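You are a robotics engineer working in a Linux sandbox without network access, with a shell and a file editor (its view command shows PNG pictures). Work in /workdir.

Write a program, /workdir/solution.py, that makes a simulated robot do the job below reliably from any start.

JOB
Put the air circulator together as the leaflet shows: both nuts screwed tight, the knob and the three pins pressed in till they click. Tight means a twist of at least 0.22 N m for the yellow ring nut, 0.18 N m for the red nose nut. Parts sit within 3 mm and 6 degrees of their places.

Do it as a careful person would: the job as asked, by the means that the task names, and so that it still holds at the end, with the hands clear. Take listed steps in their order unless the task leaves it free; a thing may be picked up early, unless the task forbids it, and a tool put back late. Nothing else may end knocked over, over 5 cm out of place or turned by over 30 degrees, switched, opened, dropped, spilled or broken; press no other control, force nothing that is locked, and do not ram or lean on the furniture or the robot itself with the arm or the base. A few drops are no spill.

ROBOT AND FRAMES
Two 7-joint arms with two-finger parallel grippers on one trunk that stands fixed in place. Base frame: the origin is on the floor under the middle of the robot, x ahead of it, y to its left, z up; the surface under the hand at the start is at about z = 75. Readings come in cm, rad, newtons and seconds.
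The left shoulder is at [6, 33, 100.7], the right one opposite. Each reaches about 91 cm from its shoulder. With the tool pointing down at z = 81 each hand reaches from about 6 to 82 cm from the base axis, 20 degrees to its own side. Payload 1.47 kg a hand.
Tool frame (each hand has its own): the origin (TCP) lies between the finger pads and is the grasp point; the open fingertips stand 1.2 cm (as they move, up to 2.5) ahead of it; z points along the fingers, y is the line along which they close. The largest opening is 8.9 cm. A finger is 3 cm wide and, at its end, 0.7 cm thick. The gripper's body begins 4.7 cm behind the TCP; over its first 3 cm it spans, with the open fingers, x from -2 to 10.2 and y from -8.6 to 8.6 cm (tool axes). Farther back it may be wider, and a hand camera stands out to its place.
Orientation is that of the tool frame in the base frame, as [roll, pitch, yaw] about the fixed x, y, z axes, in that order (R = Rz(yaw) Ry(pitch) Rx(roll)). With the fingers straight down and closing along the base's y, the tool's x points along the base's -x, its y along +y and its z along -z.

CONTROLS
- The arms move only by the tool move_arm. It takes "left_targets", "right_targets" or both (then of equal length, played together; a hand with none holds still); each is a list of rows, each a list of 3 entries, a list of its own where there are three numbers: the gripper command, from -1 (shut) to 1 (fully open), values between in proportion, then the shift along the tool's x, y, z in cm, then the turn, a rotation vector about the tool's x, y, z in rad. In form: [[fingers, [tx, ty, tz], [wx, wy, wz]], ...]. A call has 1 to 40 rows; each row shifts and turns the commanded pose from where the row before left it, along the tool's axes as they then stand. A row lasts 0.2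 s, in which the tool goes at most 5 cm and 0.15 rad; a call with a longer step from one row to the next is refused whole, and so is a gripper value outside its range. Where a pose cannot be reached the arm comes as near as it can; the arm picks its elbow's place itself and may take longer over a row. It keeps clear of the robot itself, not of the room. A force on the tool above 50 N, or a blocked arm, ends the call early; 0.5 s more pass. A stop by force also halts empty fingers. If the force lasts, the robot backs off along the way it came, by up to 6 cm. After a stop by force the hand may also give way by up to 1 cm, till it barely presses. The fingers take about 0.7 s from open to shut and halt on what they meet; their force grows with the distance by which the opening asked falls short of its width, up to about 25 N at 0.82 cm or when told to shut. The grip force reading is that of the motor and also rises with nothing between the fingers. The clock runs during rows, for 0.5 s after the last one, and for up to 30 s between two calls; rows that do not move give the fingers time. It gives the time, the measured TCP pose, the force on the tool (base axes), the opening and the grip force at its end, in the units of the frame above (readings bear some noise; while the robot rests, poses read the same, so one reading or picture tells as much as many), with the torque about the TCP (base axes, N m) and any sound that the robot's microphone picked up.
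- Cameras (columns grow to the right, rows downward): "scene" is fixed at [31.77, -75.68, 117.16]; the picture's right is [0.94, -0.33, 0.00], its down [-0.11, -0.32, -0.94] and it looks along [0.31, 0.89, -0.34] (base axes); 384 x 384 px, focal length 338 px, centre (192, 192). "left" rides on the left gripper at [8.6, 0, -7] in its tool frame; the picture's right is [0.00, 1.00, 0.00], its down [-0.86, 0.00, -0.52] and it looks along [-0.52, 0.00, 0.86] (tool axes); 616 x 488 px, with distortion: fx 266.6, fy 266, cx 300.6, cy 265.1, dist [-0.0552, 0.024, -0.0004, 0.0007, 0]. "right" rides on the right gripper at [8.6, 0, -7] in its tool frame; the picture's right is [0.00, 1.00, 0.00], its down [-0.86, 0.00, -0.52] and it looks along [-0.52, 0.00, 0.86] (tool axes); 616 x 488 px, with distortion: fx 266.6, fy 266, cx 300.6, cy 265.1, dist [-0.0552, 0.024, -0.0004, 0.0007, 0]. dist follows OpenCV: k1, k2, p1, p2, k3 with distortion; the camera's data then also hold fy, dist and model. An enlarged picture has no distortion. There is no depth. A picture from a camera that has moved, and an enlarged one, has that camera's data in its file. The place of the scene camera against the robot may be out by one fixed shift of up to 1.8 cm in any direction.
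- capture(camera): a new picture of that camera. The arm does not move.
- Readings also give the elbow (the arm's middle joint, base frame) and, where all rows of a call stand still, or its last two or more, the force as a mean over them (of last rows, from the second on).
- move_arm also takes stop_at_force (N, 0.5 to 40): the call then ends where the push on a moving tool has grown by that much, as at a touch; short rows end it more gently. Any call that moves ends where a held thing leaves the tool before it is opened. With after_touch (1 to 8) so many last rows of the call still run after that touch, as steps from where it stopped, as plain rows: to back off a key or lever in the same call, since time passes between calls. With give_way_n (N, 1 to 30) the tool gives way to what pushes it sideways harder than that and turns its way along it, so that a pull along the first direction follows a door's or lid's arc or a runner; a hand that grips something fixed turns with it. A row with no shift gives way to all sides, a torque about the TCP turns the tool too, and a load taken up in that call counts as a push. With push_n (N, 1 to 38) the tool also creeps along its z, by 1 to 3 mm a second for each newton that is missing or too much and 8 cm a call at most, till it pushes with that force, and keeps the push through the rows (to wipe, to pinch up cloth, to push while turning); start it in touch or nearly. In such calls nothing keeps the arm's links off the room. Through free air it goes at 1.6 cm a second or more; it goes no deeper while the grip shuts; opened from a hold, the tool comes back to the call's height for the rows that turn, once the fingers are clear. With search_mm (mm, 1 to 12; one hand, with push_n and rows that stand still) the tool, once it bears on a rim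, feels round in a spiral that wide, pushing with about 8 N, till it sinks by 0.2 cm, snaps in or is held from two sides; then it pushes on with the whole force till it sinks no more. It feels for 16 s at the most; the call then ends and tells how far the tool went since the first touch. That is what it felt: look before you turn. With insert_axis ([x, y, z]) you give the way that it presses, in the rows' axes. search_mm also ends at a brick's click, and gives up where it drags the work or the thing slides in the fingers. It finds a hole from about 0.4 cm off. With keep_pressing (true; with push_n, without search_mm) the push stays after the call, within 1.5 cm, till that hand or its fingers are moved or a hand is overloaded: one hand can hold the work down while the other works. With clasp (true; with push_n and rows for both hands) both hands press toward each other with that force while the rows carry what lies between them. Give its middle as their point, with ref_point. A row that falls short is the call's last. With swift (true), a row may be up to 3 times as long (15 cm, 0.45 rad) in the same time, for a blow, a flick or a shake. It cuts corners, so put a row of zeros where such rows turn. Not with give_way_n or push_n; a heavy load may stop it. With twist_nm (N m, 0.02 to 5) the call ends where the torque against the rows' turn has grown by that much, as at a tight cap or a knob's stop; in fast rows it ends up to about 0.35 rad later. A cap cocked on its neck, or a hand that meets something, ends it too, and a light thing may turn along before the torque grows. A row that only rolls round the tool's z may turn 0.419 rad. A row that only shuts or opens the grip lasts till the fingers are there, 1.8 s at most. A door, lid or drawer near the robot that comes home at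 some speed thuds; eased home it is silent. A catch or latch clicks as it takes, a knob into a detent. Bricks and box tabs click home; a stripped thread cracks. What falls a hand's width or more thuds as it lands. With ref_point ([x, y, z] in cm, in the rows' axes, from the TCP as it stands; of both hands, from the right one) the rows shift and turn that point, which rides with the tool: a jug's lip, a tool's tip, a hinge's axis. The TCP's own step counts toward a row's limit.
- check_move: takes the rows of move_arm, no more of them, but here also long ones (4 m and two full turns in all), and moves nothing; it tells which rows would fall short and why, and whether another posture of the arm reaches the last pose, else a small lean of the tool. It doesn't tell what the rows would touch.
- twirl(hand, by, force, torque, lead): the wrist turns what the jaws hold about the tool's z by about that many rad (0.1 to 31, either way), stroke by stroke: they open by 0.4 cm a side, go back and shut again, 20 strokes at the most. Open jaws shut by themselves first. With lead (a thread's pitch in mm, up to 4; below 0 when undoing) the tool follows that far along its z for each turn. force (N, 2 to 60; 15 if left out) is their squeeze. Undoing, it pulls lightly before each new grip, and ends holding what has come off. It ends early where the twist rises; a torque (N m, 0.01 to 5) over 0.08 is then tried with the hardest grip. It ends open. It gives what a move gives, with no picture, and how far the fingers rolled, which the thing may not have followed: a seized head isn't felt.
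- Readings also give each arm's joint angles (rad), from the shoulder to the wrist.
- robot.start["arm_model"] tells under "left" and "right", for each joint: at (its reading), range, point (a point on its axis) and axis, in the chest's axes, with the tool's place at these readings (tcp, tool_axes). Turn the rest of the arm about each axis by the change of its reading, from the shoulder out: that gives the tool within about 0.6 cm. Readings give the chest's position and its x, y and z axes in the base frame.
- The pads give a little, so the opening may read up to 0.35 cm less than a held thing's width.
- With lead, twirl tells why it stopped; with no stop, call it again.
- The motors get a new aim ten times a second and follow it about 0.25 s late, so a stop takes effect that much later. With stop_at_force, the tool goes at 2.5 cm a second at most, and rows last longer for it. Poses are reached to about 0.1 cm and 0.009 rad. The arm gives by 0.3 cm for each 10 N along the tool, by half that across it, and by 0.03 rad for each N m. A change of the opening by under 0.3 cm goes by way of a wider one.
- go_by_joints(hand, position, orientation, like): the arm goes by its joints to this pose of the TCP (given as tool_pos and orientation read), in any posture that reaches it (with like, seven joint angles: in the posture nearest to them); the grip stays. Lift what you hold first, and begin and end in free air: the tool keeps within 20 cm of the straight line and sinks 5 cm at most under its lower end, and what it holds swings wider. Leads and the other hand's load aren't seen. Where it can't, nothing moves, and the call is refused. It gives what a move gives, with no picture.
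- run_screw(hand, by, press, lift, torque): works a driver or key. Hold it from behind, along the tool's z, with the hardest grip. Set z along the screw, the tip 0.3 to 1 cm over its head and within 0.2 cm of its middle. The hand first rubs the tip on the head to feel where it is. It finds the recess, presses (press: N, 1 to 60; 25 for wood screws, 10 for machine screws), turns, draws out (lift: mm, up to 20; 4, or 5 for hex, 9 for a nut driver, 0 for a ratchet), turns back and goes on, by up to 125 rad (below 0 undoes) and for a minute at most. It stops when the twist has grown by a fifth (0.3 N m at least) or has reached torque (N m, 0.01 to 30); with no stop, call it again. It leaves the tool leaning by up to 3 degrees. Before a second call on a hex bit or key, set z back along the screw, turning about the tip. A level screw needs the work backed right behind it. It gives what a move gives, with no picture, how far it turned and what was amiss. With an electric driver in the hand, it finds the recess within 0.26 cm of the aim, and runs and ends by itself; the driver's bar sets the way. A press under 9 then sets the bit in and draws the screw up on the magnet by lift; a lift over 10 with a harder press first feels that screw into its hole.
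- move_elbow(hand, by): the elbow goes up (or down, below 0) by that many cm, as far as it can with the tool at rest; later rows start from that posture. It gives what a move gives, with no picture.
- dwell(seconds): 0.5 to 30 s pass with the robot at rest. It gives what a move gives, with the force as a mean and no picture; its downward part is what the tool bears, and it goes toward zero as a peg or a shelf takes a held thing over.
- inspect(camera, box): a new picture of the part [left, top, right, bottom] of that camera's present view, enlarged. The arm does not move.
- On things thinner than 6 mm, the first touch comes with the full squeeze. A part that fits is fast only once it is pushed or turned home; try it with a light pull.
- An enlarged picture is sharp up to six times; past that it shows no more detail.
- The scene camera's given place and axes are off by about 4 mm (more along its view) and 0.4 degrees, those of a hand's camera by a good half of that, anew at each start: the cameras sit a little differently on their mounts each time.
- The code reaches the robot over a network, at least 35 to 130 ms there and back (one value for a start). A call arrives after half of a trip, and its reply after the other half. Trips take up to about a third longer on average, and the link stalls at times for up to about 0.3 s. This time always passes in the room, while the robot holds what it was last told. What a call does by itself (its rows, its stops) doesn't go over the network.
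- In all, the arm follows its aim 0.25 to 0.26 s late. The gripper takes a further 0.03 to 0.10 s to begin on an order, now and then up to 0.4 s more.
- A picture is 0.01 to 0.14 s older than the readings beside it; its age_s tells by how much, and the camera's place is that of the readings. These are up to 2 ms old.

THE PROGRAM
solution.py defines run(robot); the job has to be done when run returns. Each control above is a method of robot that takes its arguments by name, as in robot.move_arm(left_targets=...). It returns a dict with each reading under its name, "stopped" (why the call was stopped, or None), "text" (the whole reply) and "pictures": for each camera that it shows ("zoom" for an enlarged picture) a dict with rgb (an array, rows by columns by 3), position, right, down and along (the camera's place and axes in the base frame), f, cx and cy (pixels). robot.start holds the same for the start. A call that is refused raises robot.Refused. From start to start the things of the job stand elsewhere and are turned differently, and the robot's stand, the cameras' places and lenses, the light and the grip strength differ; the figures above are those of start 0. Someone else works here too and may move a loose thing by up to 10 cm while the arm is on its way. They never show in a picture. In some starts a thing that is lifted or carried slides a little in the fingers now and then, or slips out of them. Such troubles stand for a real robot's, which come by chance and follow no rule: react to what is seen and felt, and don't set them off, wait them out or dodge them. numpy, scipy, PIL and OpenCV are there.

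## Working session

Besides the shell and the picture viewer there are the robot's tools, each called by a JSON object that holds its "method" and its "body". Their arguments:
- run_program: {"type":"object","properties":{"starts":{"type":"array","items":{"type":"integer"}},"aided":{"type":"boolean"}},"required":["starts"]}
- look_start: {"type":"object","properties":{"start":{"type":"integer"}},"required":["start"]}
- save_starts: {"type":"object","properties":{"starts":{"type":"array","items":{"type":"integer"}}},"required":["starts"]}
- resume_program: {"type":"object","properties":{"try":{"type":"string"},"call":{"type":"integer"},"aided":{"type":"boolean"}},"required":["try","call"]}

Start 0 reads:
t: 0.0
left_tool_pos: [36.91, 12.99, 109.22]
left_orientation: [3.142, 0.0, 3.142]
left_ft_force: [-0.3, -0.4, 0.6]
left_ft_torque: [0.0, 0.02, 0.0]
left_grip_width: 8.88
left_grasp_force: 0.0
left_joint angles: [1.066, -0.405, -0.387, 2.046, -0.15, 1.475, -2.421]
left_elbow: [4.41, 40.46, 129.26]
right_tool_pos: [42.87, -17.44, 102.26]
right_orientation: [-3.142, 0.0, -3.141]
right_ft_force: [0.0, -0.1, 0.0]
right_ft_torque: [0.01, -0.06, 0.0]
right_grip_width: 8.84
right_grasp_force: 0.0
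right_joint angles: [1.435, -0.443, -0.873, 2.14, -0.347, 1.312, -2.438]
right_elbow: [8.81, -42.69, 128.75]
chest position: [-0.0, 0.01, 100.7]
chest axes: [[1.0, -0.0002, 0.0], [0.0002, 1.0, 0.0], [0.0, 0.0, 1.0]]
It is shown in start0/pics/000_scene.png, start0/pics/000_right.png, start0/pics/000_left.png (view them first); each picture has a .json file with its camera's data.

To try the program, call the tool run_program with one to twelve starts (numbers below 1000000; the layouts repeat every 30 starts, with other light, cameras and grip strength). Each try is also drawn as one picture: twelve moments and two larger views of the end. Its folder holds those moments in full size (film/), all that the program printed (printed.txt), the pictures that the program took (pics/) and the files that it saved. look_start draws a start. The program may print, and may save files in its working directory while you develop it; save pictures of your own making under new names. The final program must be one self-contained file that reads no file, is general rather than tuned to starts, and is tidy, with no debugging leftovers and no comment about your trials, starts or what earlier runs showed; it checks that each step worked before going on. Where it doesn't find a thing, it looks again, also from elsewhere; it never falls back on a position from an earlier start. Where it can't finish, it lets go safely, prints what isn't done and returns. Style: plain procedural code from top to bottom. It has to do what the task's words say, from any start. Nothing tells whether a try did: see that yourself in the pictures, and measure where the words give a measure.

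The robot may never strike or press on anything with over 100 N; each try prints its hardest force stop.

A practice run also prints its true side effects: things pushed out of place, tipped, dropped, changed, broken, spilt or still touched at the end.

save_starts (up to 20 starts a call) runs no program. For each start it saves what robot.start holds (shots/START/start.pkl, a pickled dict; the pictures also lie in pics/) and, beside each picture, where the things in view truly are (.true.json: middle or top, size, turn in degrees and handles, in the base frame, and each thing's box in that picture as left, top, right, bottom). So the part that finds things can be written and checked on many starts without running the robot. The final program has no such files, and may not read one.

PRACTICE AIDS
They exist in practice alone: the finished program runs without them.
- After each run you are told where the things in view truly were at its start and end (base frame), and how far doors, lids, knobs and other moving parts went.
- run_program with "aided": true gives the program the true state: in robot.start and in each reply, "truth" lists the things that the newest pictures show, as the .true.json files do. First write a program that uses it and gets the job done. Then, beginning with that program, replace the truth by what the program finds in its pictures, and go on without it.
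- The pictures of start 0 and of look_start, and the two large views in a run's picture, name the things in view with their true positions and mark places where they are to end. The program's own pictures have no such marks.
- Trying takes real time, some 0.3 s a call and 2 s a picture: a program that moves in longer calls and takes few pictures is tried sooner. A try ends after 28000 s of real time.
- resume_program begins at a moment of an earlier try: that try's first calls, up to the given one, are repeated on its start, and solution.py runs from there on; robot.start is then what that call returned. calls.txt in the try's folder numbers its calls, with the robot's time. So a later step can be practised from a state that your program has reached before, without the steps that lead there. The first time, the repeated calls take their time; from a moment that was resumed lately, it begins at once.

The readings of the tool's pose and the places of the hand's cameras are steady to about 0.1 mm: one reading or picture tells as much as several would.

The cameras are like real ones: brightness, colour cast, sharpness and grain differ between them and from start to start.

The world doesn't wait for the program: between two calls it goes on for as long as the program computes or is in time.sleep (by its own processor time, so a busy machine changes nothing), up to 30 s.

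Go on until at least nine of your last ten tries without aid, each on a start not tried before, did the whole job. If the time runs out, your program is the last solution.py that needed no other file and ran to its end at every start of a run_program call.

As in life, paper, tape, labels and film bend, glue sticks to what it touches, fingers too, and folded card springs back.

```bash
cd /workdir; ls -laR . | head -50; cat start0/pics/*.json; nproc; free -g
```

```text
.:
total 16
drwxr-xr-x  4 agent agent 4096 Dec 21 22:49 .
drwxr-xr-x 22 root  root  4096 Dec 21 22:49 ..
drwxr-xr-x  2 agent agent 4096 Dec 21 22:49 pics
drwxr-xr-x  3 agent agent 4096 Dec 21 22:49 start0

./pics:
total 8
drwxr-xr-x 2 agent agent 4096 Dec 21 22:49 .
drwxr-xr-x 4 agent agent 4096 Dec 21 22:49 ..

./start0:
total 12
drwxr-xr-x 3 agent agent 4096 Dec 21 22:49 .
drwxr-xr-x 4 agent agent 4096 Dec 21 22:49 ..
drwxr-xr-x 2 agent agent 4096 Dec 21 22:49 pics

./start0/pics:
total 988
drwxr-xr-x 2 agent agent   4096 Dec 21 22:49 .
drwxr-xr-x 3 agent agent   4096 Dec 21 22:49 ..
-rw-r--r-- 1 agent agent    266 Jan  1  1970 000_left.json
-rw-r--r-- 1 agent agent 386575 Jan  1  1970 000_left.png
-rw-r--r-- 1 agent agent    272 Jan  1  1970 000_right.json
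-rw-r--r-- 1 agent agent 368175 Jan  1  1970 000_right.png
-rw-r--r-- 1 agent agent    194 Jan  1  1970 000_scene.json
-rw-r--r-- 1 agent agent 230590 Jan  1  1970 000_scene.png
{"position": [28.34, 12.98, 116.24], "right": [-0.0, 1.0, 0.001], "down": [0.857, -0.0005, 0.5153], "along": [0.5153, 0.0009, -0.857], "f": 266.6, "cx": 300.6, "cy": 265.1, "fy": 266.0, "dist": [-0.0552, 0.024, -0.0004, 0.0007, 0], "model": "radial", "age_s": 0.031}{"position": [34.28, -17.47, 109.21], "right": [0.0002, 1.0, 0.0012], "down": [0.8571, -0.0007, 0.5151], "along": [0.5151, 0.0009, -0.8571], "f": 266.6, "cx": 300.6, "cy": 265.1, "fy": 266.0, "dist": [-0.0552, 0.024, -0.0004, 0.0007, 0], "model": "radial", "age_s": 0.027}{"position": [31.77, -75.68, 117.16], "right": [0.943, -0.3329, 0.0], "down": [-0.1136, -0.3217, -0.94], "along": [0.3129, 0.8864, -0.3412], "f": 337.8, "cx": 192.0, "cy": 192.0, "age_s": 0.047}2
               total        used        free      shared  buff/cache   available
Mem:               3           0           3           0           0           3
Swap:              0           0           0
```

View /workdir/start0/pics/000_scene.png

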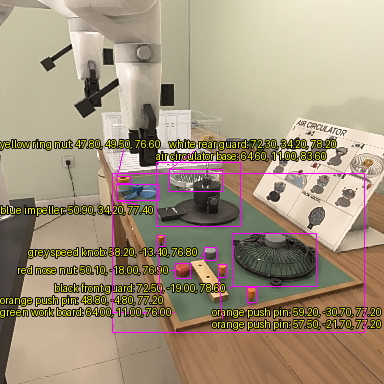

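View /workdir/start0/pics/000_right.png

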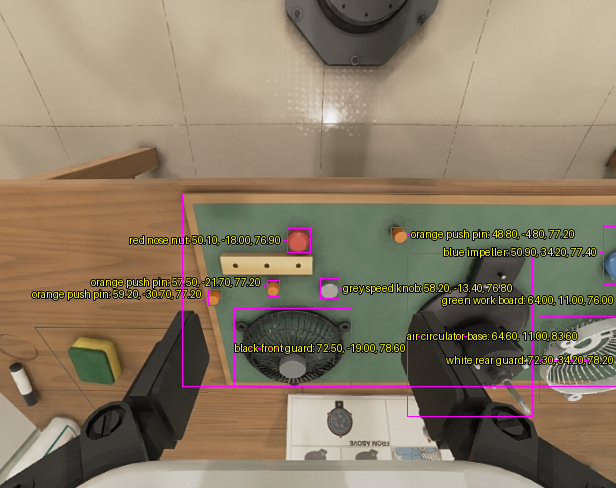

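View /workdir/start0/pics/000_left.png

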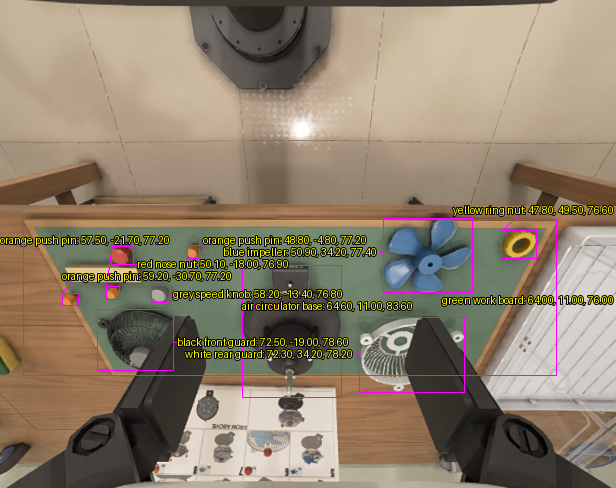

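{"method": "save_starts", "body": {"starts": [0,1,2,3,4,5,6,7,8,9,10,11,12,13,14,15,16,17,18,19]}}

```text
shots/0: start.pkl, pics/000_scene.true.json, pics/000_right.true.json, pics/000_left.true.json
shots/1: start.pkl, pics/000_scene.true.json, pics/000_right.true.json, pics/000_left.true.json
shots/2: start.pkl, pics/000_scene.true.json, pics/000_right.true.json, pics/000_left.true.json
shots/3: start.pkl, pics/000_scene.true.json, pics/000_right.true.json, pics/000_left.true.json
shots/4: start.pkl, pics/000_scene.true.json, pics/000_right.true.json, pics/000_left.true.json
shots/5: start.pkl, pics/000_scene.true.json, pics/000_right.true.json, pics/000_left.true.json
shots/6: start.pkl, pics/000_scene.true.json, pics/000_right.true.json, pics/000_left.true.json
shots/7: start.pkl, pics/000_scene.true.json, pics/000_right.true.json, pics/000_left.true.json
shots/8: start.pkl, pics/000_scene.true.json, pics/000_right.true.json, pics/000_left.true.json
shots/9: start.pkl, pics/000_scene.true.json, pics/000_right.true.json, pics/000_left.true.json
shots/10: start.pkl, pics/000_scene.true.json, pics/000_right.true.json, pics/000_left.true.json
shots/11: start.pkl, pics/000_scene.true.json, pics/000_right.true.json, pics/000_left.true.json
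shots/12: start.pkl, pics/000_scene.true.json, pics/000_right.true.json, pics/000_left.true.json
shots/13: start.pkl, pics/000_scene.true.json, pics/000_right.true.json, pics/000_left.true.json
shots/14: start.pkl, pics/000_scene.true.json, pics/000_right.true.json, pics/000_left.true.json
shots/15: start.pkl, pics/000_scene.true.json, pics/000_right.true.json, pics/000_left.true.json
shots/16: start.pkl, pics/000_scene.true.json, pics/000_right.true.json, pics/000_left.true.json
shots/17: start.pkl, pics/000_scene.true.json, pics/000_right.true.json, pics/000_left.true.json
shots/18: start.pkl, pics/000_scene.true.json, pics/000_right.true.json, pics/000_left.true.json
shots/19: start.pkl, pics/000_scene.true.json, pics/000_right.true.json, pics/000_left.true.json
```

```bash
cd /workdir; cat > solution.py <<'EOF'
import numpy as np, pickle
from PIL import Image
def run(robot):
    print({k:v for k,v in robot.start.items() if k!='pictures'})
    r=robot.inspect(camera='scene',box=[250,105,384,245])
    print(r['text'])
    print({k:v for k,v in r['pictures']['zoom'].items() if k!='rgb'}, r['pictures']['zoom']['rgb'].shape)
    r=robot.inspect(camera='scene',box=[150,150,250,250])
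    r=robot.inspect(camera='scene',box=[170,220,320,320])
    r=robot.inspect(camera='scene',box=[110,150,200,220])
    r=robot.inspect(camera='left',box=[140,380,350,488])
    r=robot.inspect(camera='left',box=[220,250,370,400])
    r=robot.inspect(camera='left',box=[370,200,560,390])
    r=robot.inspect(camera='right',box=[190,200,380,390])
    print([m for m in dir(robot)])
EOF
```

```text
(no output)
```

{"method": "run_program", "body": {"starts": [0], "aided": true}}

```text
start 0: the program ran to its end; ended at 1 s after 8 calls; force stops 0; side effects: none; picture: runs/002_start0/film.png
truly, at the start (base frame, cm): air circulator base middle [64.6, 11.0, 83.6], turned -90.0 degrees; white rear guard middle [72.3, 34.2, 78.2], turned -88.0 degrees; blue impeller middle [50.9, 34.2, 77.4], turned -71.0 degrees; black front guard middle [72.5, -19.0, 78.6], turned -90.0 degrees; grey speed knob middle [58.2, -13.4, 76.8], turned -72.0 degrees; yellow ring nut middle [47.8, 49.5, 76.6], turned -73.0 degrees; red nose nut middle [50.1, -18.0, 76.9], turned -70.0 degrees; orange push pin middle [48.8, -4.8, 77.2], turned 164.0 degrees; orange push pin middle [59.2, -30.7, 77.2], turned -127.0 degrees; orange push pin middle [57.5, -21.7, 77.2], turned -142.0 degrees; green work board middle [64.0, 11.0, 76.0], turned -90.0 degrees
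truly, at the end (base frame, cm): air circulator base middle [64.6, 11.0, 83.6], turned -90.0 degrees; white rear guard middle [72.3, 34.2, 78.2], turned -88.0 degrees; blue impeller middle [50.9, 34.2, 77.4], turned -71.0 degrees; black front guard middle [72.5, -19.0, 78.6], turned -90.0 degrees; grey speed knob middle [58.2, -13.4, 76.8], turned -72.0 degrees; yellow ring nut middle [47.8, 49.5, 76.6], turned -73.0 degrees; red nose nut middle [50.1, -18.0, 76.9], turned -70.0 degrees; orange push pin middle [48.8, -4.8, 77.2], turned 164.0 degrees; orange push pin middle [59.2, -30.7, 77.2], turned -127.0 degrees; orange push pin middle [57.5, -21.7, 77.2], turned -142.0 degrees; green work board middle [64.0, 11.0, 76.0], turned -90.0 degrees
': [1.6, 1.6, 2.7], 'yaw': -142.0, 'tilt': 0, 'foot_top_z': [75.9, 78.5]}, {'name': 'green work board', 'centre': [64.0, 11.0, 76.0], 'size': [88.0, 40.0, 2.1], 'yaw': -90.0, 'tilt': 0, 'foot_top_z': [75.0, 77.1]}], 'arm_model': {'left': {'at': [1.06552, -0.40474, -0.38729, 2.045, -0.14992, 1.47515, -2.4206], 'range': [[-3.05433, 3.05433], [-2.02458, 2.05949], [-3.05433, 3.05433], [-0.05236, 3.15905], [-3.05433, 3.05433], [-1.65806, 3.10669], [-3.05433, 3.05433]], 'point': [[6.0, 33.0, 0.0], [6.0, 33.0, 0.0], [0.42, 43.09, 26.93], [4.31, 40.14, 28.85], [31.23, 18.02, 33.21], [31.23, 18.02, 33.21], [36.94, 13.0, 23.51]], 'axis': [[0.0, 0.0, -1.0], [0.8751, 0.484, 0.0], [0.1906, -0.3445, -0.9192], [0.6422, 0.752, -0.1487], [-0.7476, 0.6573, 0.0954], [0.6603, 0.751, 0.0], [-0.0001, 0.0, 1.0]], 'slides': [False, False, False, False, False, False, False], 'tcp': [36.94, 13.0, 8.53], 'tool_axes': [[-1.0, 0.0002, -0.0001], [0.0002, 1.0, 0.0], [0.0001, 0.0, -1.0]]}, 'right': {'at': [1.43484, -0.44262, -0.87354, 2.13977, -0.34662, 1.31266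, -2.43788], 'range': [[-3.05433, 3.05433], [-2.02458, 2.05949], [-3.05433, 3.05433], [-0.05236, 3.15905], [-3.05433, 3.05433], [-1.65806, 3.10669], [-3.05433, 3.05433]], 'point': [[6.0, -33.0, 0.0], [6.0, -33.0, 0.0], [4.3, -45.43, 26.48], [8.7, -42.96, 27.92], [37.08, -22.34, 26.23], [37.08, -22.34, 26.23], [42.87, -17.43, 16.53]], 'axis': [[0.0, 0.0, 1.0], [-0.9908, 0.1355, 0.0], [-0.058, -0.4244, 0.9036], [-0.5424, 0.7733, 0.3283], [0.7374, 0.6254, -0.2551], [-0.6469, 0.7626, -0.0002], [0.0002, -0.0001, -1.0]], 'slides': [False, False, False, False, False, False, False], 'tcp': [42.88, -17.43, 1.55], 'tool_axes': [[-1.0, 0.0002, -0.0002], [0.0002, 1.0, -0.0001], [0.0002, -0.0001, -1.0]]}}}
2.74 times; it has an f, cx and cy of its own
{'position': array([ 31.77, -75.68, 117.16]), 'right': array([ 0.943 , -0.3329,  0.    ]), 'down': array([-0.1136, -0.3217, -0.94  ]), 'along': array([ 0.3129,  0.8864, -0.3412]), 'f': 926.5, 'cx': -142.6, 'cy': 238.6, 'age_s': 0.053} (384, 384, 3)
['Refused', '__class__', '__delattr__', '__dict__', '__dir__', '__doc__', '__eq__', '__firstlineno__', '__format__', '__ge__', '__getattr__', '__getattribute__', '__getstate__', '__gt__', '__hash__', '__init__', '__init_subclass__', '__le__', '__lt__', '__module__', '__ne__', '__new__', '__reduce__', '__reduce_ex__', '__repr__', '__setattr__', '__sizeof__', '__static_attributes__', '__str__', '__subclasshook__', '__weakref__', '_answer', '_n', 'start']
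```

```bash
cd /workdir; ls -R runs | head -60; cat runs/002_start0/printed.txt | head -c 6000; echo; cat shots/0/pics/000_scene.true.json
```

```text
runs:
002_start0

runs/002_start0:
calls.txt
film
film.png
pics
printed.txt
solution.py

runs/002_start0/film:
00_0s.png
01_0s.png
02_0s.png
03_0s.png
04_0s.png
05_0s.png
06_1s.png
07_1s.png
08_1s.png
09_1s.png
10_1s.png
11_1s.png

runs/002_start0/pics:
000_left.json
000_left.png
000_right.json
000_right.png
000_scene.json
000_scene.png
001_zoom.json
001_zoom.png
002_zoom.json
002_zoom.png
003_zoom.json
003_zoom.png
004_zoom.json
004_zoom.png
005_zoom.json
005_zoom.png
006_zoom.json
006_zoom.png
007_zoom.json
007_zoom.png
008_zoom.json
008_zoom.png
{'stopped': None, 'text': 't: 0.0\nleft_tool_pos: [36.91, 12.99, 109.22]\nleft_orientation: [3.142, 0.0, 3.142]\nleft_ft_force: [-0.3, -0.4, 0.6]\nleft_ft_torque: [0.0, 0.02, 0.0]\nleft_grip_width: 8.88\nleft_grasp_force: 0.0\nleft_joint angles: [1.066, -0.405, -0.387, 2.046, -0.15, 1.475, -2.421]\nleft_elbow: [4.41, 40.46, 129.26]\nright_tool_pos: [42.87, -17.44, 102.26]\nright_orientation: [-3.142, 0.0, -3.141]\nright_ft_force: [0.0, -0.1, 0.0]\nright_ft_torque: [0.01, -0.06, 0.0]\nright_grip_width: 8.84\nright_grasp_force: 0.0\nright_joint angles: [1.435, -0.443, -0.873, 2.14, -0.347, 1.312, -2.438]\nright_elbow: [8.81, -42.69, 128.75]\nchest position: [-0.0, 0.01, 100.7]\nchest axes: [[1.0, -0.0002, 0.0], [0.0002, 1.0, 0.0], [0.0, 0.0, 1.0]]', 't': 0.0, 'left_tool_pos': [36.91, 12.99, 109.22], 'left_orientation': [3.142, 0.0, 3.142], 'left_ft_force': [-0.3, -0.4, 0.6], 'left_ft_torque': [0.0, 0.02, 0.0], 'left_grip_width': 8.88, 'left_grasp_force': 0.0, 'left_joint angles': [1.066, -0.405, -0.387, 2.046, -0.15, 1.475, -2.421], 'left_elbow': [4.41, 40.46, 129.26], 'right_tool_pos':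 [42.87, -17.44, 102.26], 'right_orientation': [-3.142, 0.0, -3.141], 'right_ft_force': [0.0, -0.1, 0.0], 'right_ft_torque': [0.01, -0.06, 0.0], 'right_grip_width': 8.84, 'right_grasp_force': 0.0, 'right_joint angles': [1.435, -0.443, -0.873, 2.14, -0.347, 1.312, -2.438], 'right_elbow': [8.81, -42.69, 128.75], 'chest position': [-0.0, 0.01, 100.7], 'chest axes': [[1.0, -0.0002, 0.0], [0.0002, 1.0, 0.0], [0.0, 0.0, 1.0]], 'truth': [{'name': 'air circulator base', 'centre': [64.6, 11.0, 83.6], 'size': [20.0, 24.8, 15.5], 'yaw': -90.0, 'tilt': 0, 'foot_top_z': [75.9, 91.4]}, {'name': 'white rear guard', 'centre': [72.3, 34.2, 78.2], 'size': [19.8, 20.1, 4.6], 'yaw': -88.0, 'tilt': 0, 'foot_top_z': [75.9, 80.5]}, {'name': 'blue impeller', 'centre': [50.9, 34.2, 77.4], 'size': [14.9, 14.4, 3.0], 'yaw': -71.0, 'tilt': 0, 'foot_top_z': [75.9, 78.9]}, {'name': 'black front guard', 'centre': [72.5, -19.0, 78.6], 'size': [19.8, 20.1, 5.5], 'yaw': -90.0, 'tilt': 0, 'foot_top_z': [75.9, 81.4]}, {'name': 'grey speed knob', 'centre': [58.2, -13.4, 76.8], 'size': [2.7, 2.7, 1.8], 'yaw': -72.0, 'tilt': 0, 'foot_top_z': [75.9, 77.6]}, {'name': 'yellow ring nut', 'centre': [47.8, 49.5, 76.6], 'size': [4.6, 4.6, 1.4], 'yaw': -73.0, 'tilt': 0, 'foot_top_z': [75.9, 77.3]}, {'name': 'red nose nut', 'centre': [50.1, -18.0, 76.9], 'size': [2.9, 2.9, 2.0], 'yaw': -70.0, 'tilt': 0, 'foot_top_z': [75.9, 77.8]}, {'name': 'orange push pin', 'centre': [48.8, -4.8, 77.2], 'size': [1.6, 1.6, 2.7], 'yaw': 164.0, 'tilt': 0, 'foot_top_z': [75.9, 78.5]}, {'name': 'orange push pin', 'centre': [59.2, -30.7, 77.2], 'size': [1.6, 1.6, 2.7], 'yaw': -127.0, 'tilt': 0, 'foot_top_z': [75.9, 78.5]}, {'name': 'orange push pin', 'centre': [57.5, -21.7, 77.2], 'size': [1.6, 1.6, 2.7], 'yaw': -142.0, 'tilt': 0, 'foot_top_z':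 [75.9, 78.5]}, {'name': 'green work board', 'centre': [64.0, 11.0, 76.0], 'size': [88.0, 40.0, 2.1], 'yaw': -90.0, 'tilt': 0, 'foot_top_z': [75.0, 77.1]}], 'arm_model': {'left': {'at': [1.06552, -0.40474, -0.38729, 2.045, -0.14992, 1.47515, -2.4206], 'range': [[-3.05433, 3.05433], [-2.02458, 2.05949], [-3.05433, 3.05433], [-0.05236, 3.15905], [-3.05433, 3.05433], [-1.65806, 3.10669], [-3.05433, 3.05433]], 'point': [[6.0, 33.0, 0.0], [6.0, 33.0, 0.0], [0.42, 43.09, 26.93], [4.31, 40.14, 28.85], [31.23, 18.02, 33.21], [31.23, 18.02, 33.21], [36.94, 13.0, 23.51]], 'axis': [[0.0, 0.0, -1.0], [0.8751, 0.484, 0.0], [0.1906, -0.3445, -0.9192], [0.6422, 0.752, -0.1487], [-0.7476, 0.6573, 0.0954], [0.6603, 0.751, 0.0], [-0.0001, 0.0, 1.0]], 'slides': [False, False, False, False, False, False, False], 'tcp': [36.94, 13.0, 8.53], 'tool_axes': [[-1.0, 0.0002, -0.0001], [0.0002, 1.0, 0.0], [0.0001, 0.0, -1.0]]}, 'right': {'at': [1.43484, -0.44262, -0.87354, 2.13977, -0.34662, 1.31266, -2.43788], 'range': [[-3.05433, 3.05433], [-2.02458, 2.05949], [-3.05433, 3.05433], [-0.05236, 3.15905], [-3.05433, 3.05433], [-1.65806, 3.10669], [-3.05433, 3.05433]], 'point': [[6.0, -33.0, 0.0], [6.0, -33.0, 0.0], [4.3, -45.43, 26.48], [8.7, -42.96, 27.92], [37.08, -22.34, 26.23], [37.08, -22.34, 26.23], [42.87, -17.43, 16.53]], 'axis': [[0.0, 0.0, 1.0], [-0.9908, 0.1355, 0.0], [-0.058, -0.4244, 0.9036], [-0.5424, 0.7733, 0.3283], [0.7374, 0.6254, -0.2551], [-0.6469, 0.7626, -0.0002], [0.0002, -0.0001, -1.0]], 'slides': [False, False, False, False, False, False, False], 'tcp': [42.88, -17.43, 1.55], 'tool_axes': [[-1.0, 0.0002, -0.0002], [0.0002, 1.0, -0.0001], [0.0002, -0.0001, -1.0]]}}}
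2.74 times; it has an f, cx and cy of its own
{'position': array([ 31.77, -75.68, 117.16]), 'right': array([ 0.943 , -0.3329,  0.    ]), 'down': array([-0.1136, -0.3217, -0.94  ]), 'along': array([ 0.3129,  0.8864, -0.3412]), 'f': 926.5, 'cx': -142.6, 'cy': 238.6, 'age_s': 0.053} (384, 384, 3)
['Refused', '__class__', '__delattr__', '__dict__', '__dir__', '__doc__', '__eq__', '__firstlineno__', '__format__', '__ge__', '__getattr__', '__getattribute__', '__getstate__', '__gt__', '__hash__', '__init__', '__init_subclass__', '__le__', '__lt__', '__module__', '__ne__', '__new__', '__reduce__', '__reduce_ex__', '__repr__', '__setattr__', '__sizeof__', '__static_attributes__', '__str__', '__subclasshook__', '__weakref__', '_answer', '_n', 'start']

{"time_s": 0.0, "things": [{"name": "air circulator base", "centre": [64.6, 11.0, 83.6], "size": [20.0, 24.8, 15.5], "yaw": -90.0, "tilt": 0, "foot_top_z": [75.9, 91.4], "box": [156, 162, 240, 226]}, {"name": "white rear guard", "centre": [72.3, 34.2, 78.2], "size": [19.8, 20.1, 4.6], "yaw": -88.0, "tilt": 0, "foot_top_z": [75.9, 80.5], "box": [169, 169, 222, 191]}, {"name": "blue impeller", "centre": [50.9, 34.2, 77.4], "size": [14.9, 14.4, 3.0], "yaw": -71.0, "tilt": 0, "foot_top_z": [75.9, 78.9], "box": [116, 184, 158, 200]}, {"name": "black front guard", "centre": [72.5, -19.0, 78.6], "size": [19.8, 20.1, 5.5], "yaw": -90.0, "tilt": 0, "foot_top_z": [75.9, 81.4], "box": [232, 233, 316, 286]}, {"name": "grey speed knob", "centre": [58.2, -13.4, 76.8], "size": [2.7, 2.7, 1.8], "yaw": -72.0, "tilt": 0, "foot_top_z": [75.9, 77.6], "box": [204, 247, 216, 260]}, {"name": "yellow ring nut", "centre": [47.8, 49.5, 76.6], "size": [4.6, 4.6, 1.4], "yaw": -73.0, "tilt": 0, "foot_top_z": [75.9, 77.3], "box": [117, 176, 130, 183]}, {"name":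 "red nose nut", "centre": [50.1, -18.0, 76.9], "size": [2.9, 2.9, 2.0], "yaw": -70.0, "tilt": 0, "foot_top_z": [75.9, 77.8], "box": [175, 263, 190, 278]}, {"name": "orange push pin", "centre": [48.8, -4.8, 77.2], "size": [1.6, 1.6, 2.7], "yaw": 164.0, "tilt": 0, "foot_top_z": [75.9, 78.5], "box": [157, 235, 164, 246]}, {"name": "orange push pin", "centre": [59.2, -30.7, 77.2], "size": [1.6, 1.6, 2.7], "yaw": -127.0, "tilt": 0, "foot_top_z": [75.9, 78.5], "box": [247, 287, 256, 302]}, {"name": "orange push pin", "centre": [57.5, -21.7, 77.2], "size": [1.6, 1.6, 2.7], "yaw": -142.0, "tilt": 0, "foot_top_z": [75.9, 78.5], "box": [218, 264, 226, 277]}, {"name": "green work board", "centre": [64.0, 11.0, 76.0], "size": [88.0, 40.0, 2.1], "yaw": -90.0, "tilt": 0, "foot_top_z": [75.0, 77.1], "box": [112, 173, 364, 332]}]}
```

View /workdir/runs/002_start0/pics/001_zoom.png

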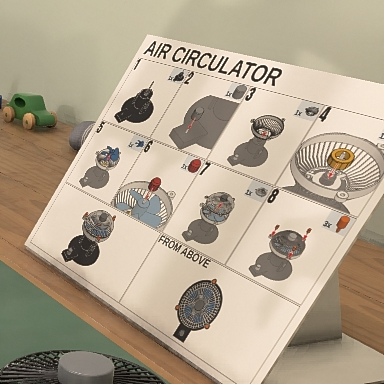

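View /workdir/runs/002_start0/pics/002_zoom.png

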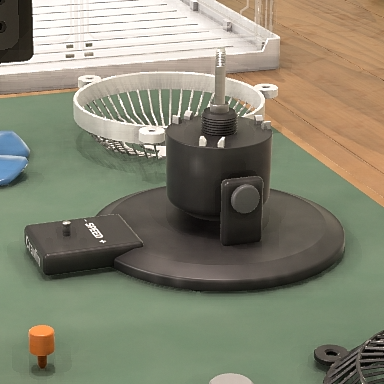

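View /workdir/runs/002_start0/pics/003_zoom.png

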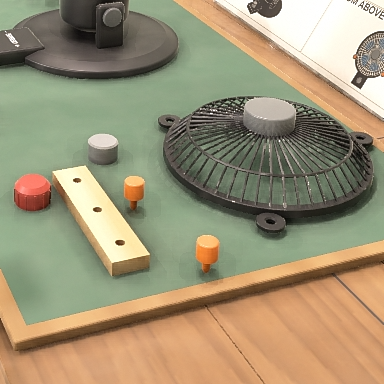

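View /workdir/runs/002_start0/pics/006_zoom.png

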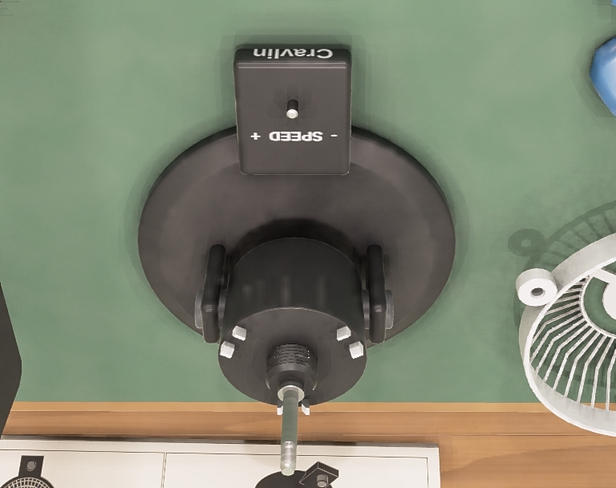

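View /workdir/runs/002_start0/pics/007_zoom.png

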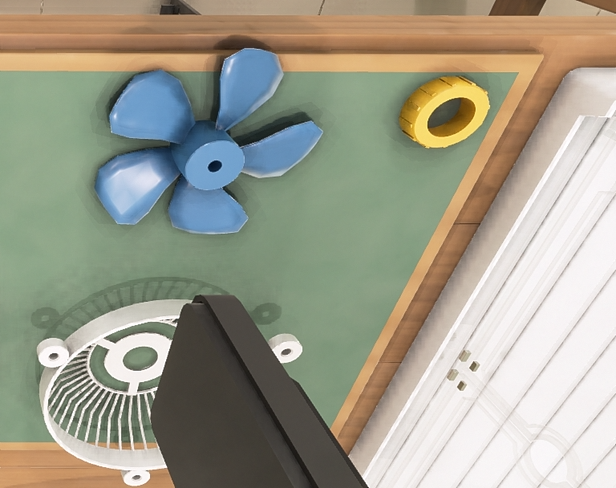

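View /workdir/runs/002_start0/film.png

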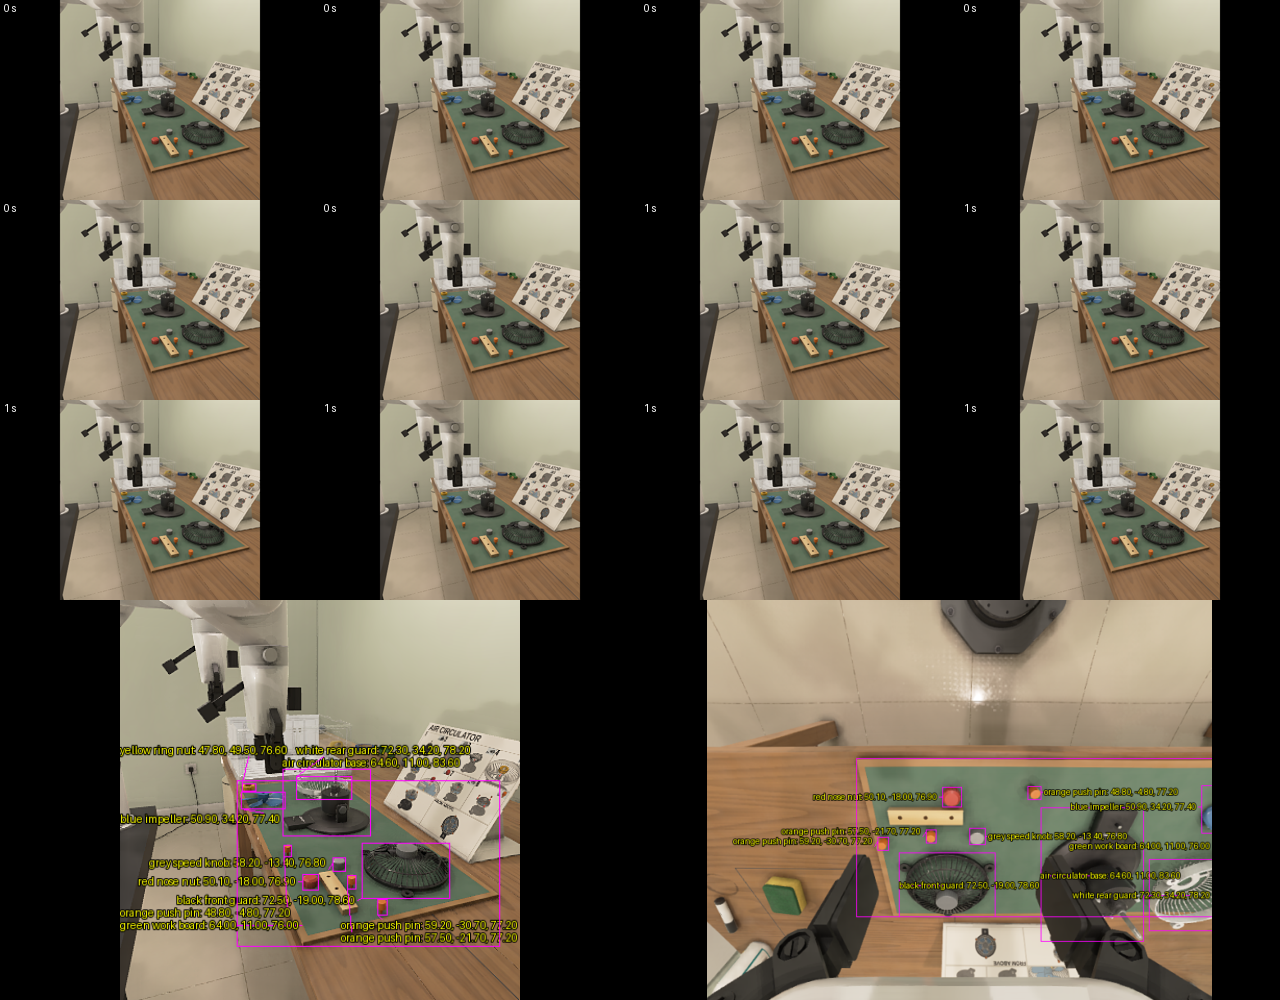

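```bash
cd /workdir; cat > tr.py <<'EOF'
import json,pickle,sys,numpy as np
for s in range(20):
    d={}
    T=[]
    for c in ['scene','left','right']:
        for t in json.load(open(f'shots/{s}/pics/000_{c}.true.json'))['things']:
            k=(t['name'],tuple(t['centre']))
            if k not in d: d[k]=t
    st=pickle.load(open(f'shots/{s}/start.pkl','rb'))
    print('start',s,st['left_tool_pos'],st['right_tool_pos'],st['chest position'],st['pictures']['scene']['position'],st['pictures']['left']['f'],st['pictures']['left']['rgb'].shape)
    for k in sorted(d):
        t=d[k]; print('   ',t['name'],t['centre'],t['size'],t['yaw'],t['tilt'],t['foot_top_z'])
EOF
python3 tr.py | head -130; python3 -c "
from PIL import Image
W=Image.new('RGB',(616*3,488*3))
for i in range(9):
    W.paste(Image.open(f'shots/{i+1}/pics/000_left.png'),((i%3)*616,(i//3)*488))
W.save('pics/m_left.png')
W=Image.new('RGB',(384*5,384*4))
for i in range(20):
    W.paste(Image.open(f'shots/{i}/pics/000_scene.png'),((i%5)*384,(i//5)*384))
W.save('pics/m_scene.png')
"
```

```text
start 0 [36.91, 12.99, 109.22] [42.87, -17.44, 102.26] [-0.0, 0.01, 100.7] [ 31.77 -75.68 117.16] 266.6 (488, 616, 3)
    air circulator base [64.6, 11.0, 83.6] [20.0, 24.8, 15.5] -90.0 0 [75.9, 91.4]
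    black front guard [72.5, -19.0, 78.6] [19.8, 20.1, 5.5] -90.0 0 [75.9, 81.4]
    blue impeller [50.9, 34.2, 77.4] [14.9, 14.4, 3.0] -71.0 0 [75.9, 78.9]
    green work board [64.0, 11.0, 76.0] [88.0, 40.0, 2.1] -90.0 0 [75.0, 77.1]
    grey speed knob [58.2, -13.4, 76.8] [2.7, 2.7, 1.8] -72.0 0 [75.9, 77.6]
    orange push pin [48.8, -4.8, 77.2] [1.6, 1.6, 2.7] 164.0 0 [75.9, 78.5]
    orange push pin [57.5, -21.7, 77.2] [1.6, 1.6, 2.7] -142.0 0 [75.9, 78.5]
    orange push pin [59.2, -30.7, 77.2] [1.6, 1.6, 2.7] -127.0 0 [75.9, 78.5]
    red nose nut [50.1, -18.0, 76.9] [2.9, 2.9, 2.0] -70.0 0 [75.9, 77.8]
    white rear guard [72.3, 34.2, 78.2] [19.8, 20.1, 4.6] -88.0 0 [75.9, 80.5]
    yellow ring nut [47.8, 49.5, 76.6] [4.6, 4.6, 1.4] -73.0 0 [75.9, 77.3]
start 1 [43.9, 14.68, 105.93] [40.97, -26.81, 110.82] [0.0, 0.01, 100.69] [ 11.28 -74.34 107.72] 266.6 (488, 616, 3)
    air circulator base [64.6, 6.0, 83.6] [20.0, 24.8, 15.5] -90.0 0 [75.9, 91.4]
    black front guard [69.2, -23.2, 78.6] [19.8, 20.1, 5.5] -86.0 0 [75.9, 81.4]
    blue impeller [55.8, 25.0, 77.4] [14.9, 14.4, 3.0] -90.0 0 [75.9, 78.9]
    green work board [64.0, 6.0, 76.0] [88.0, 40.0, 2.1] -90.0 0 [75.0, 77.1]
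    grey speed knob [49.6, -35.7, 76.8] [2.7, 2.7, 1.8] 95.0 0 [75.9, 77.6]
    orange push pin [49.0, -9.3, 77.2] [1.6, 1.6, 2.7] -54.0 0 [75.9, 78.5]
    orange push pin [50.0, -5.0, 77.2] [1.6, 1.6, 2.7] 79.0 0 [75.9, 78.5]
    orange push pin [63.0, -7.9, 77.2] [1.6, 1.6, 2.7] -137.0 0 [75.9, 78.5]
    red nose nut [61.6, -39.3, 76.4] [2.9, 2.9, 2.0] 169.0 21 [74.9, 78.0]
    white rear guard [72.5, 36.0, 78.2] [19.8, 20.1, 4.6] -90.0 0 [75.9, 80.5]
    yellow ring nut [45.4, 39.2, 76.6] [4.6, 4.6, 1.4] -124.0 0 [75.9, 77.3]
start 2 [41.5, 20.48, 102.92] [44.5, -12.71, 104.87] [-0.0, -0.01, 100.7] [ 34.91 -76.71 125.93] 266.6 (488, 616, 3)
    air circulator base [69.6, 11.0, 83.6] [20.0, 24.8, 15.5] -90.0 0 [75.9, 91.4]
    black front guard [76.6, -22.3, 78.6] [19.8, 20.1, 5.5] 85.0 0 [75.9, 81.4]
    blue impeller [60.8, 30.0, 77.4] [14.9, 14.4, 3.0] -90.0 0 [75.9, 78.9]
    green work board [69.0, 11.0, 76.0] [88.0, 40.0, 2.1] -90.0 0 [75.0, 77.1]
    grey speed knob [52.3, -4.2, 76.8] [2.7, 2.7, 1.8] -34.0 0 [75.9, 77.6]
    orange push pin [51.4, 11.1, 77.2] [1.6, 1.6, 2.7] -116.0 0 [75.9, 78.5]
    orange push pin [51.8, 1.3, 77.2] [1.6, 1.6, 2.7] 11.0 0 [75.9, 78.5]
    orange push pin [60.1, -30.9, 77.2] [1.6, 1.6, 2.7] 37.0 0 [75.9, 78.5]
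    red nose nut [62.6, -4.5, 76.9] [2.9, 2.9, 2.0] 103.0 0 [75.9, 77.8]
    white rear guard [77.5, 41.0, 78.2] [19.8, 20.1, 4.6] -90.0 0 [75.9, 80.5]
    yellow ring nut [59.9, 43.2, 76.6] [4.6, 4.6, 1.4] 6.0 0 [75.9, 77.3]
start 3 [38.01, 9.37, 111.53] [39.38, -24.31, 109.17] [0.01, -0.0, 100.71] [ -2.55 -82.57 117.94] 266.6 (488, 616, 3)
    air circulator base [64.6, 1.0, 83.6] [20.0, 24.8, 15.5] -90.0 0 [75.9, 91.4]
    black front guard [78.2, -36.1, 78.6] [19.8, 20.1, 5.5] -107.0 0 [75.9, 81.4]
    blue impeller [55.8, 20.0, 77.4] [14.9, 14.4, 3.0] -90.0 0 [75.9, 78.9]
    grey speed knob [47.4, -1.9, 76.8] [2.7, 2.7, 1.8] 144.0 0 [75.9, 77.6]
    orange push pin [51.3, -34.7, 77.2] [1.6, 1.6, 2.7] -128.0 0 [75.9, 78.5]
    orange push pin [61.2, -15.1, 77.2] [1.6, 1.6, 2.7] 15.0 0 [75.9, 78.5]
    orange push pin [61.6, -41.2, 77.2] [1.6, 1.6, 2.7] -156.0 0 [75.9, 78.5]
    red nose nut [50.2, -21.4, 76.9] [2.9, 2.9, 2.0] -122.0 0 [75.9, 77.8]
    white rear guard [72.5, 31.0, 78.2] [19.8, 20.1, 4.6] -90.0 0 [75.9, 80.5]
    yellow ring nut [50.4, 40.2, 76.6] [4.6, 4.6, 1.4] 165.0 0 [75.9, 77.3]
start 4 [40.41, 22.52, 109.68] [41.56, -20.39, 102.21] [0.02, -0.0, 100.69] [ 28.94 -89.15 117.31] 266.6 (488, 616, 3)
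    air circulator base [69.6, 11.0, 83.6] [20.0, 24.8, 15.5] -90.0 0 [75.9, 91.4]
    black front guard [80.2, -27.1, 78.6] [19.8, 20.1, 5.5] 150.0 0 [75.9, 81.4]
    blue impeller [60.8, 30.0, 77.4] [14.9, 14.4, 3.0] -90.0 0 [75.9, 78.9]
    grey speed knob [54.0, -18.1, 76.8] [2.7, 2.7, 1.8] 45.0 0 [75.9, 77.6]
    orange push pin [51.3, -8.4, 77.2] [1.6, 1.6, 2.7] -110.0 0 [75.9, 78.5]
    orange push pin [62.2, -34.0, 76.3] [1.6, 1.6, 2.7] 66.0 0 [75.0, 77.6]
    orange push pin [62.6, -20.8, 77.2] [1.6, 1.6, 2.7] -25.0 0 [75.9, 78.5]
    red nose nut [50.8, -2.6, 76.9] [2.9, 2.9, 2.0] 84.0 0 [75.9, 77.8]
    white rear guard [77.5, 41.0, 78.2] [19.8, 20.1, 4.6] -90.0 0 [75.9, 80.5]
    yellow ring nut [58.1, 50.7, 76.6] [4.6, 4.6, 1.4] -78.0 0 [75.9, 77.3]
start 5 [41.85, 19.76, 106.04] [36.59, -13.92, 110.01] [-0.0, -0.01, 100.72] [ 17.   -85.34 120.05] 266.6 (488, 616, 3)
    air circulator base [69.6, 11.0, 83.6] [20.0, 24.8, 15.5] -90.0 0 [75.9, 91.4]
    black front guard [78.5, -29.0, 78.6] [19.8, 20.1, 5.5] -45.0 0 [75.9, 81.4]
    blue impeller [56.5, 32.8, 77.4] [14.9, 14.4, 3.0] 68.0 0 [75.9, 78.9]
    green work board [69.0, 11.0, 76.0] [88.0, 40.0, 2.1] -90.0 0 [75.0, 77.1]
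    grey speed knob [51.6, -14.9, 76.8] [2.7, 2.7, 1.8] -132.0 0 [75.9, 77.6]
    orange push pin [49.2, -22.3, 77.2] [1.6, 1.6, 2.7] -119.0 0 [75.9, 78.5]
    orange push pin [51.7, -31.1, 77.2] [1.6, 1.6, 2.7] 129.0 0 [75.9, 78.5]
    orange push pin [57.8, -31.4, 77.2] [1.6, 1.6, 2.7] 64.0 0 [75.9, 78.5]
    red nose nut [63.3, -10.1, 76.9] [2.9, 2.9, 2.0] 44.0 0 [75.9, 77.8]
    white rear guard [77.5, 41.0, 78.2] [19.8, 20.1, 4.6] -90.0 0 [75.9, 80.5]
    yellow ring nut [57.7, 47.4, 76.6] [4.6, 4.6, 1.4] 32.0 0 [75.9, 77.3]
start 6 [42.02, 19.28, 102.97] [37.28, -11.99, 109.36] [0.0, -0.0, 100.69] [ 45.09 -99.53 131.12] 266.6 (488, 616, 3)
    air circulator base [64.6, 1.0, 83.6] [20.0, 24.8, 15.5] -90.0 0 [75.9, 91.4]Traceback (most recent call last):
  File "/workdir/tr.py", line 12, in <module>
    t=d[k]; print('   ',t['name'],t['centre'],t['size'],t['yaw'],t['tilt'],t['foot_top_z'])
                                              ~^^^^^^^^
KeyError: 'size'
```

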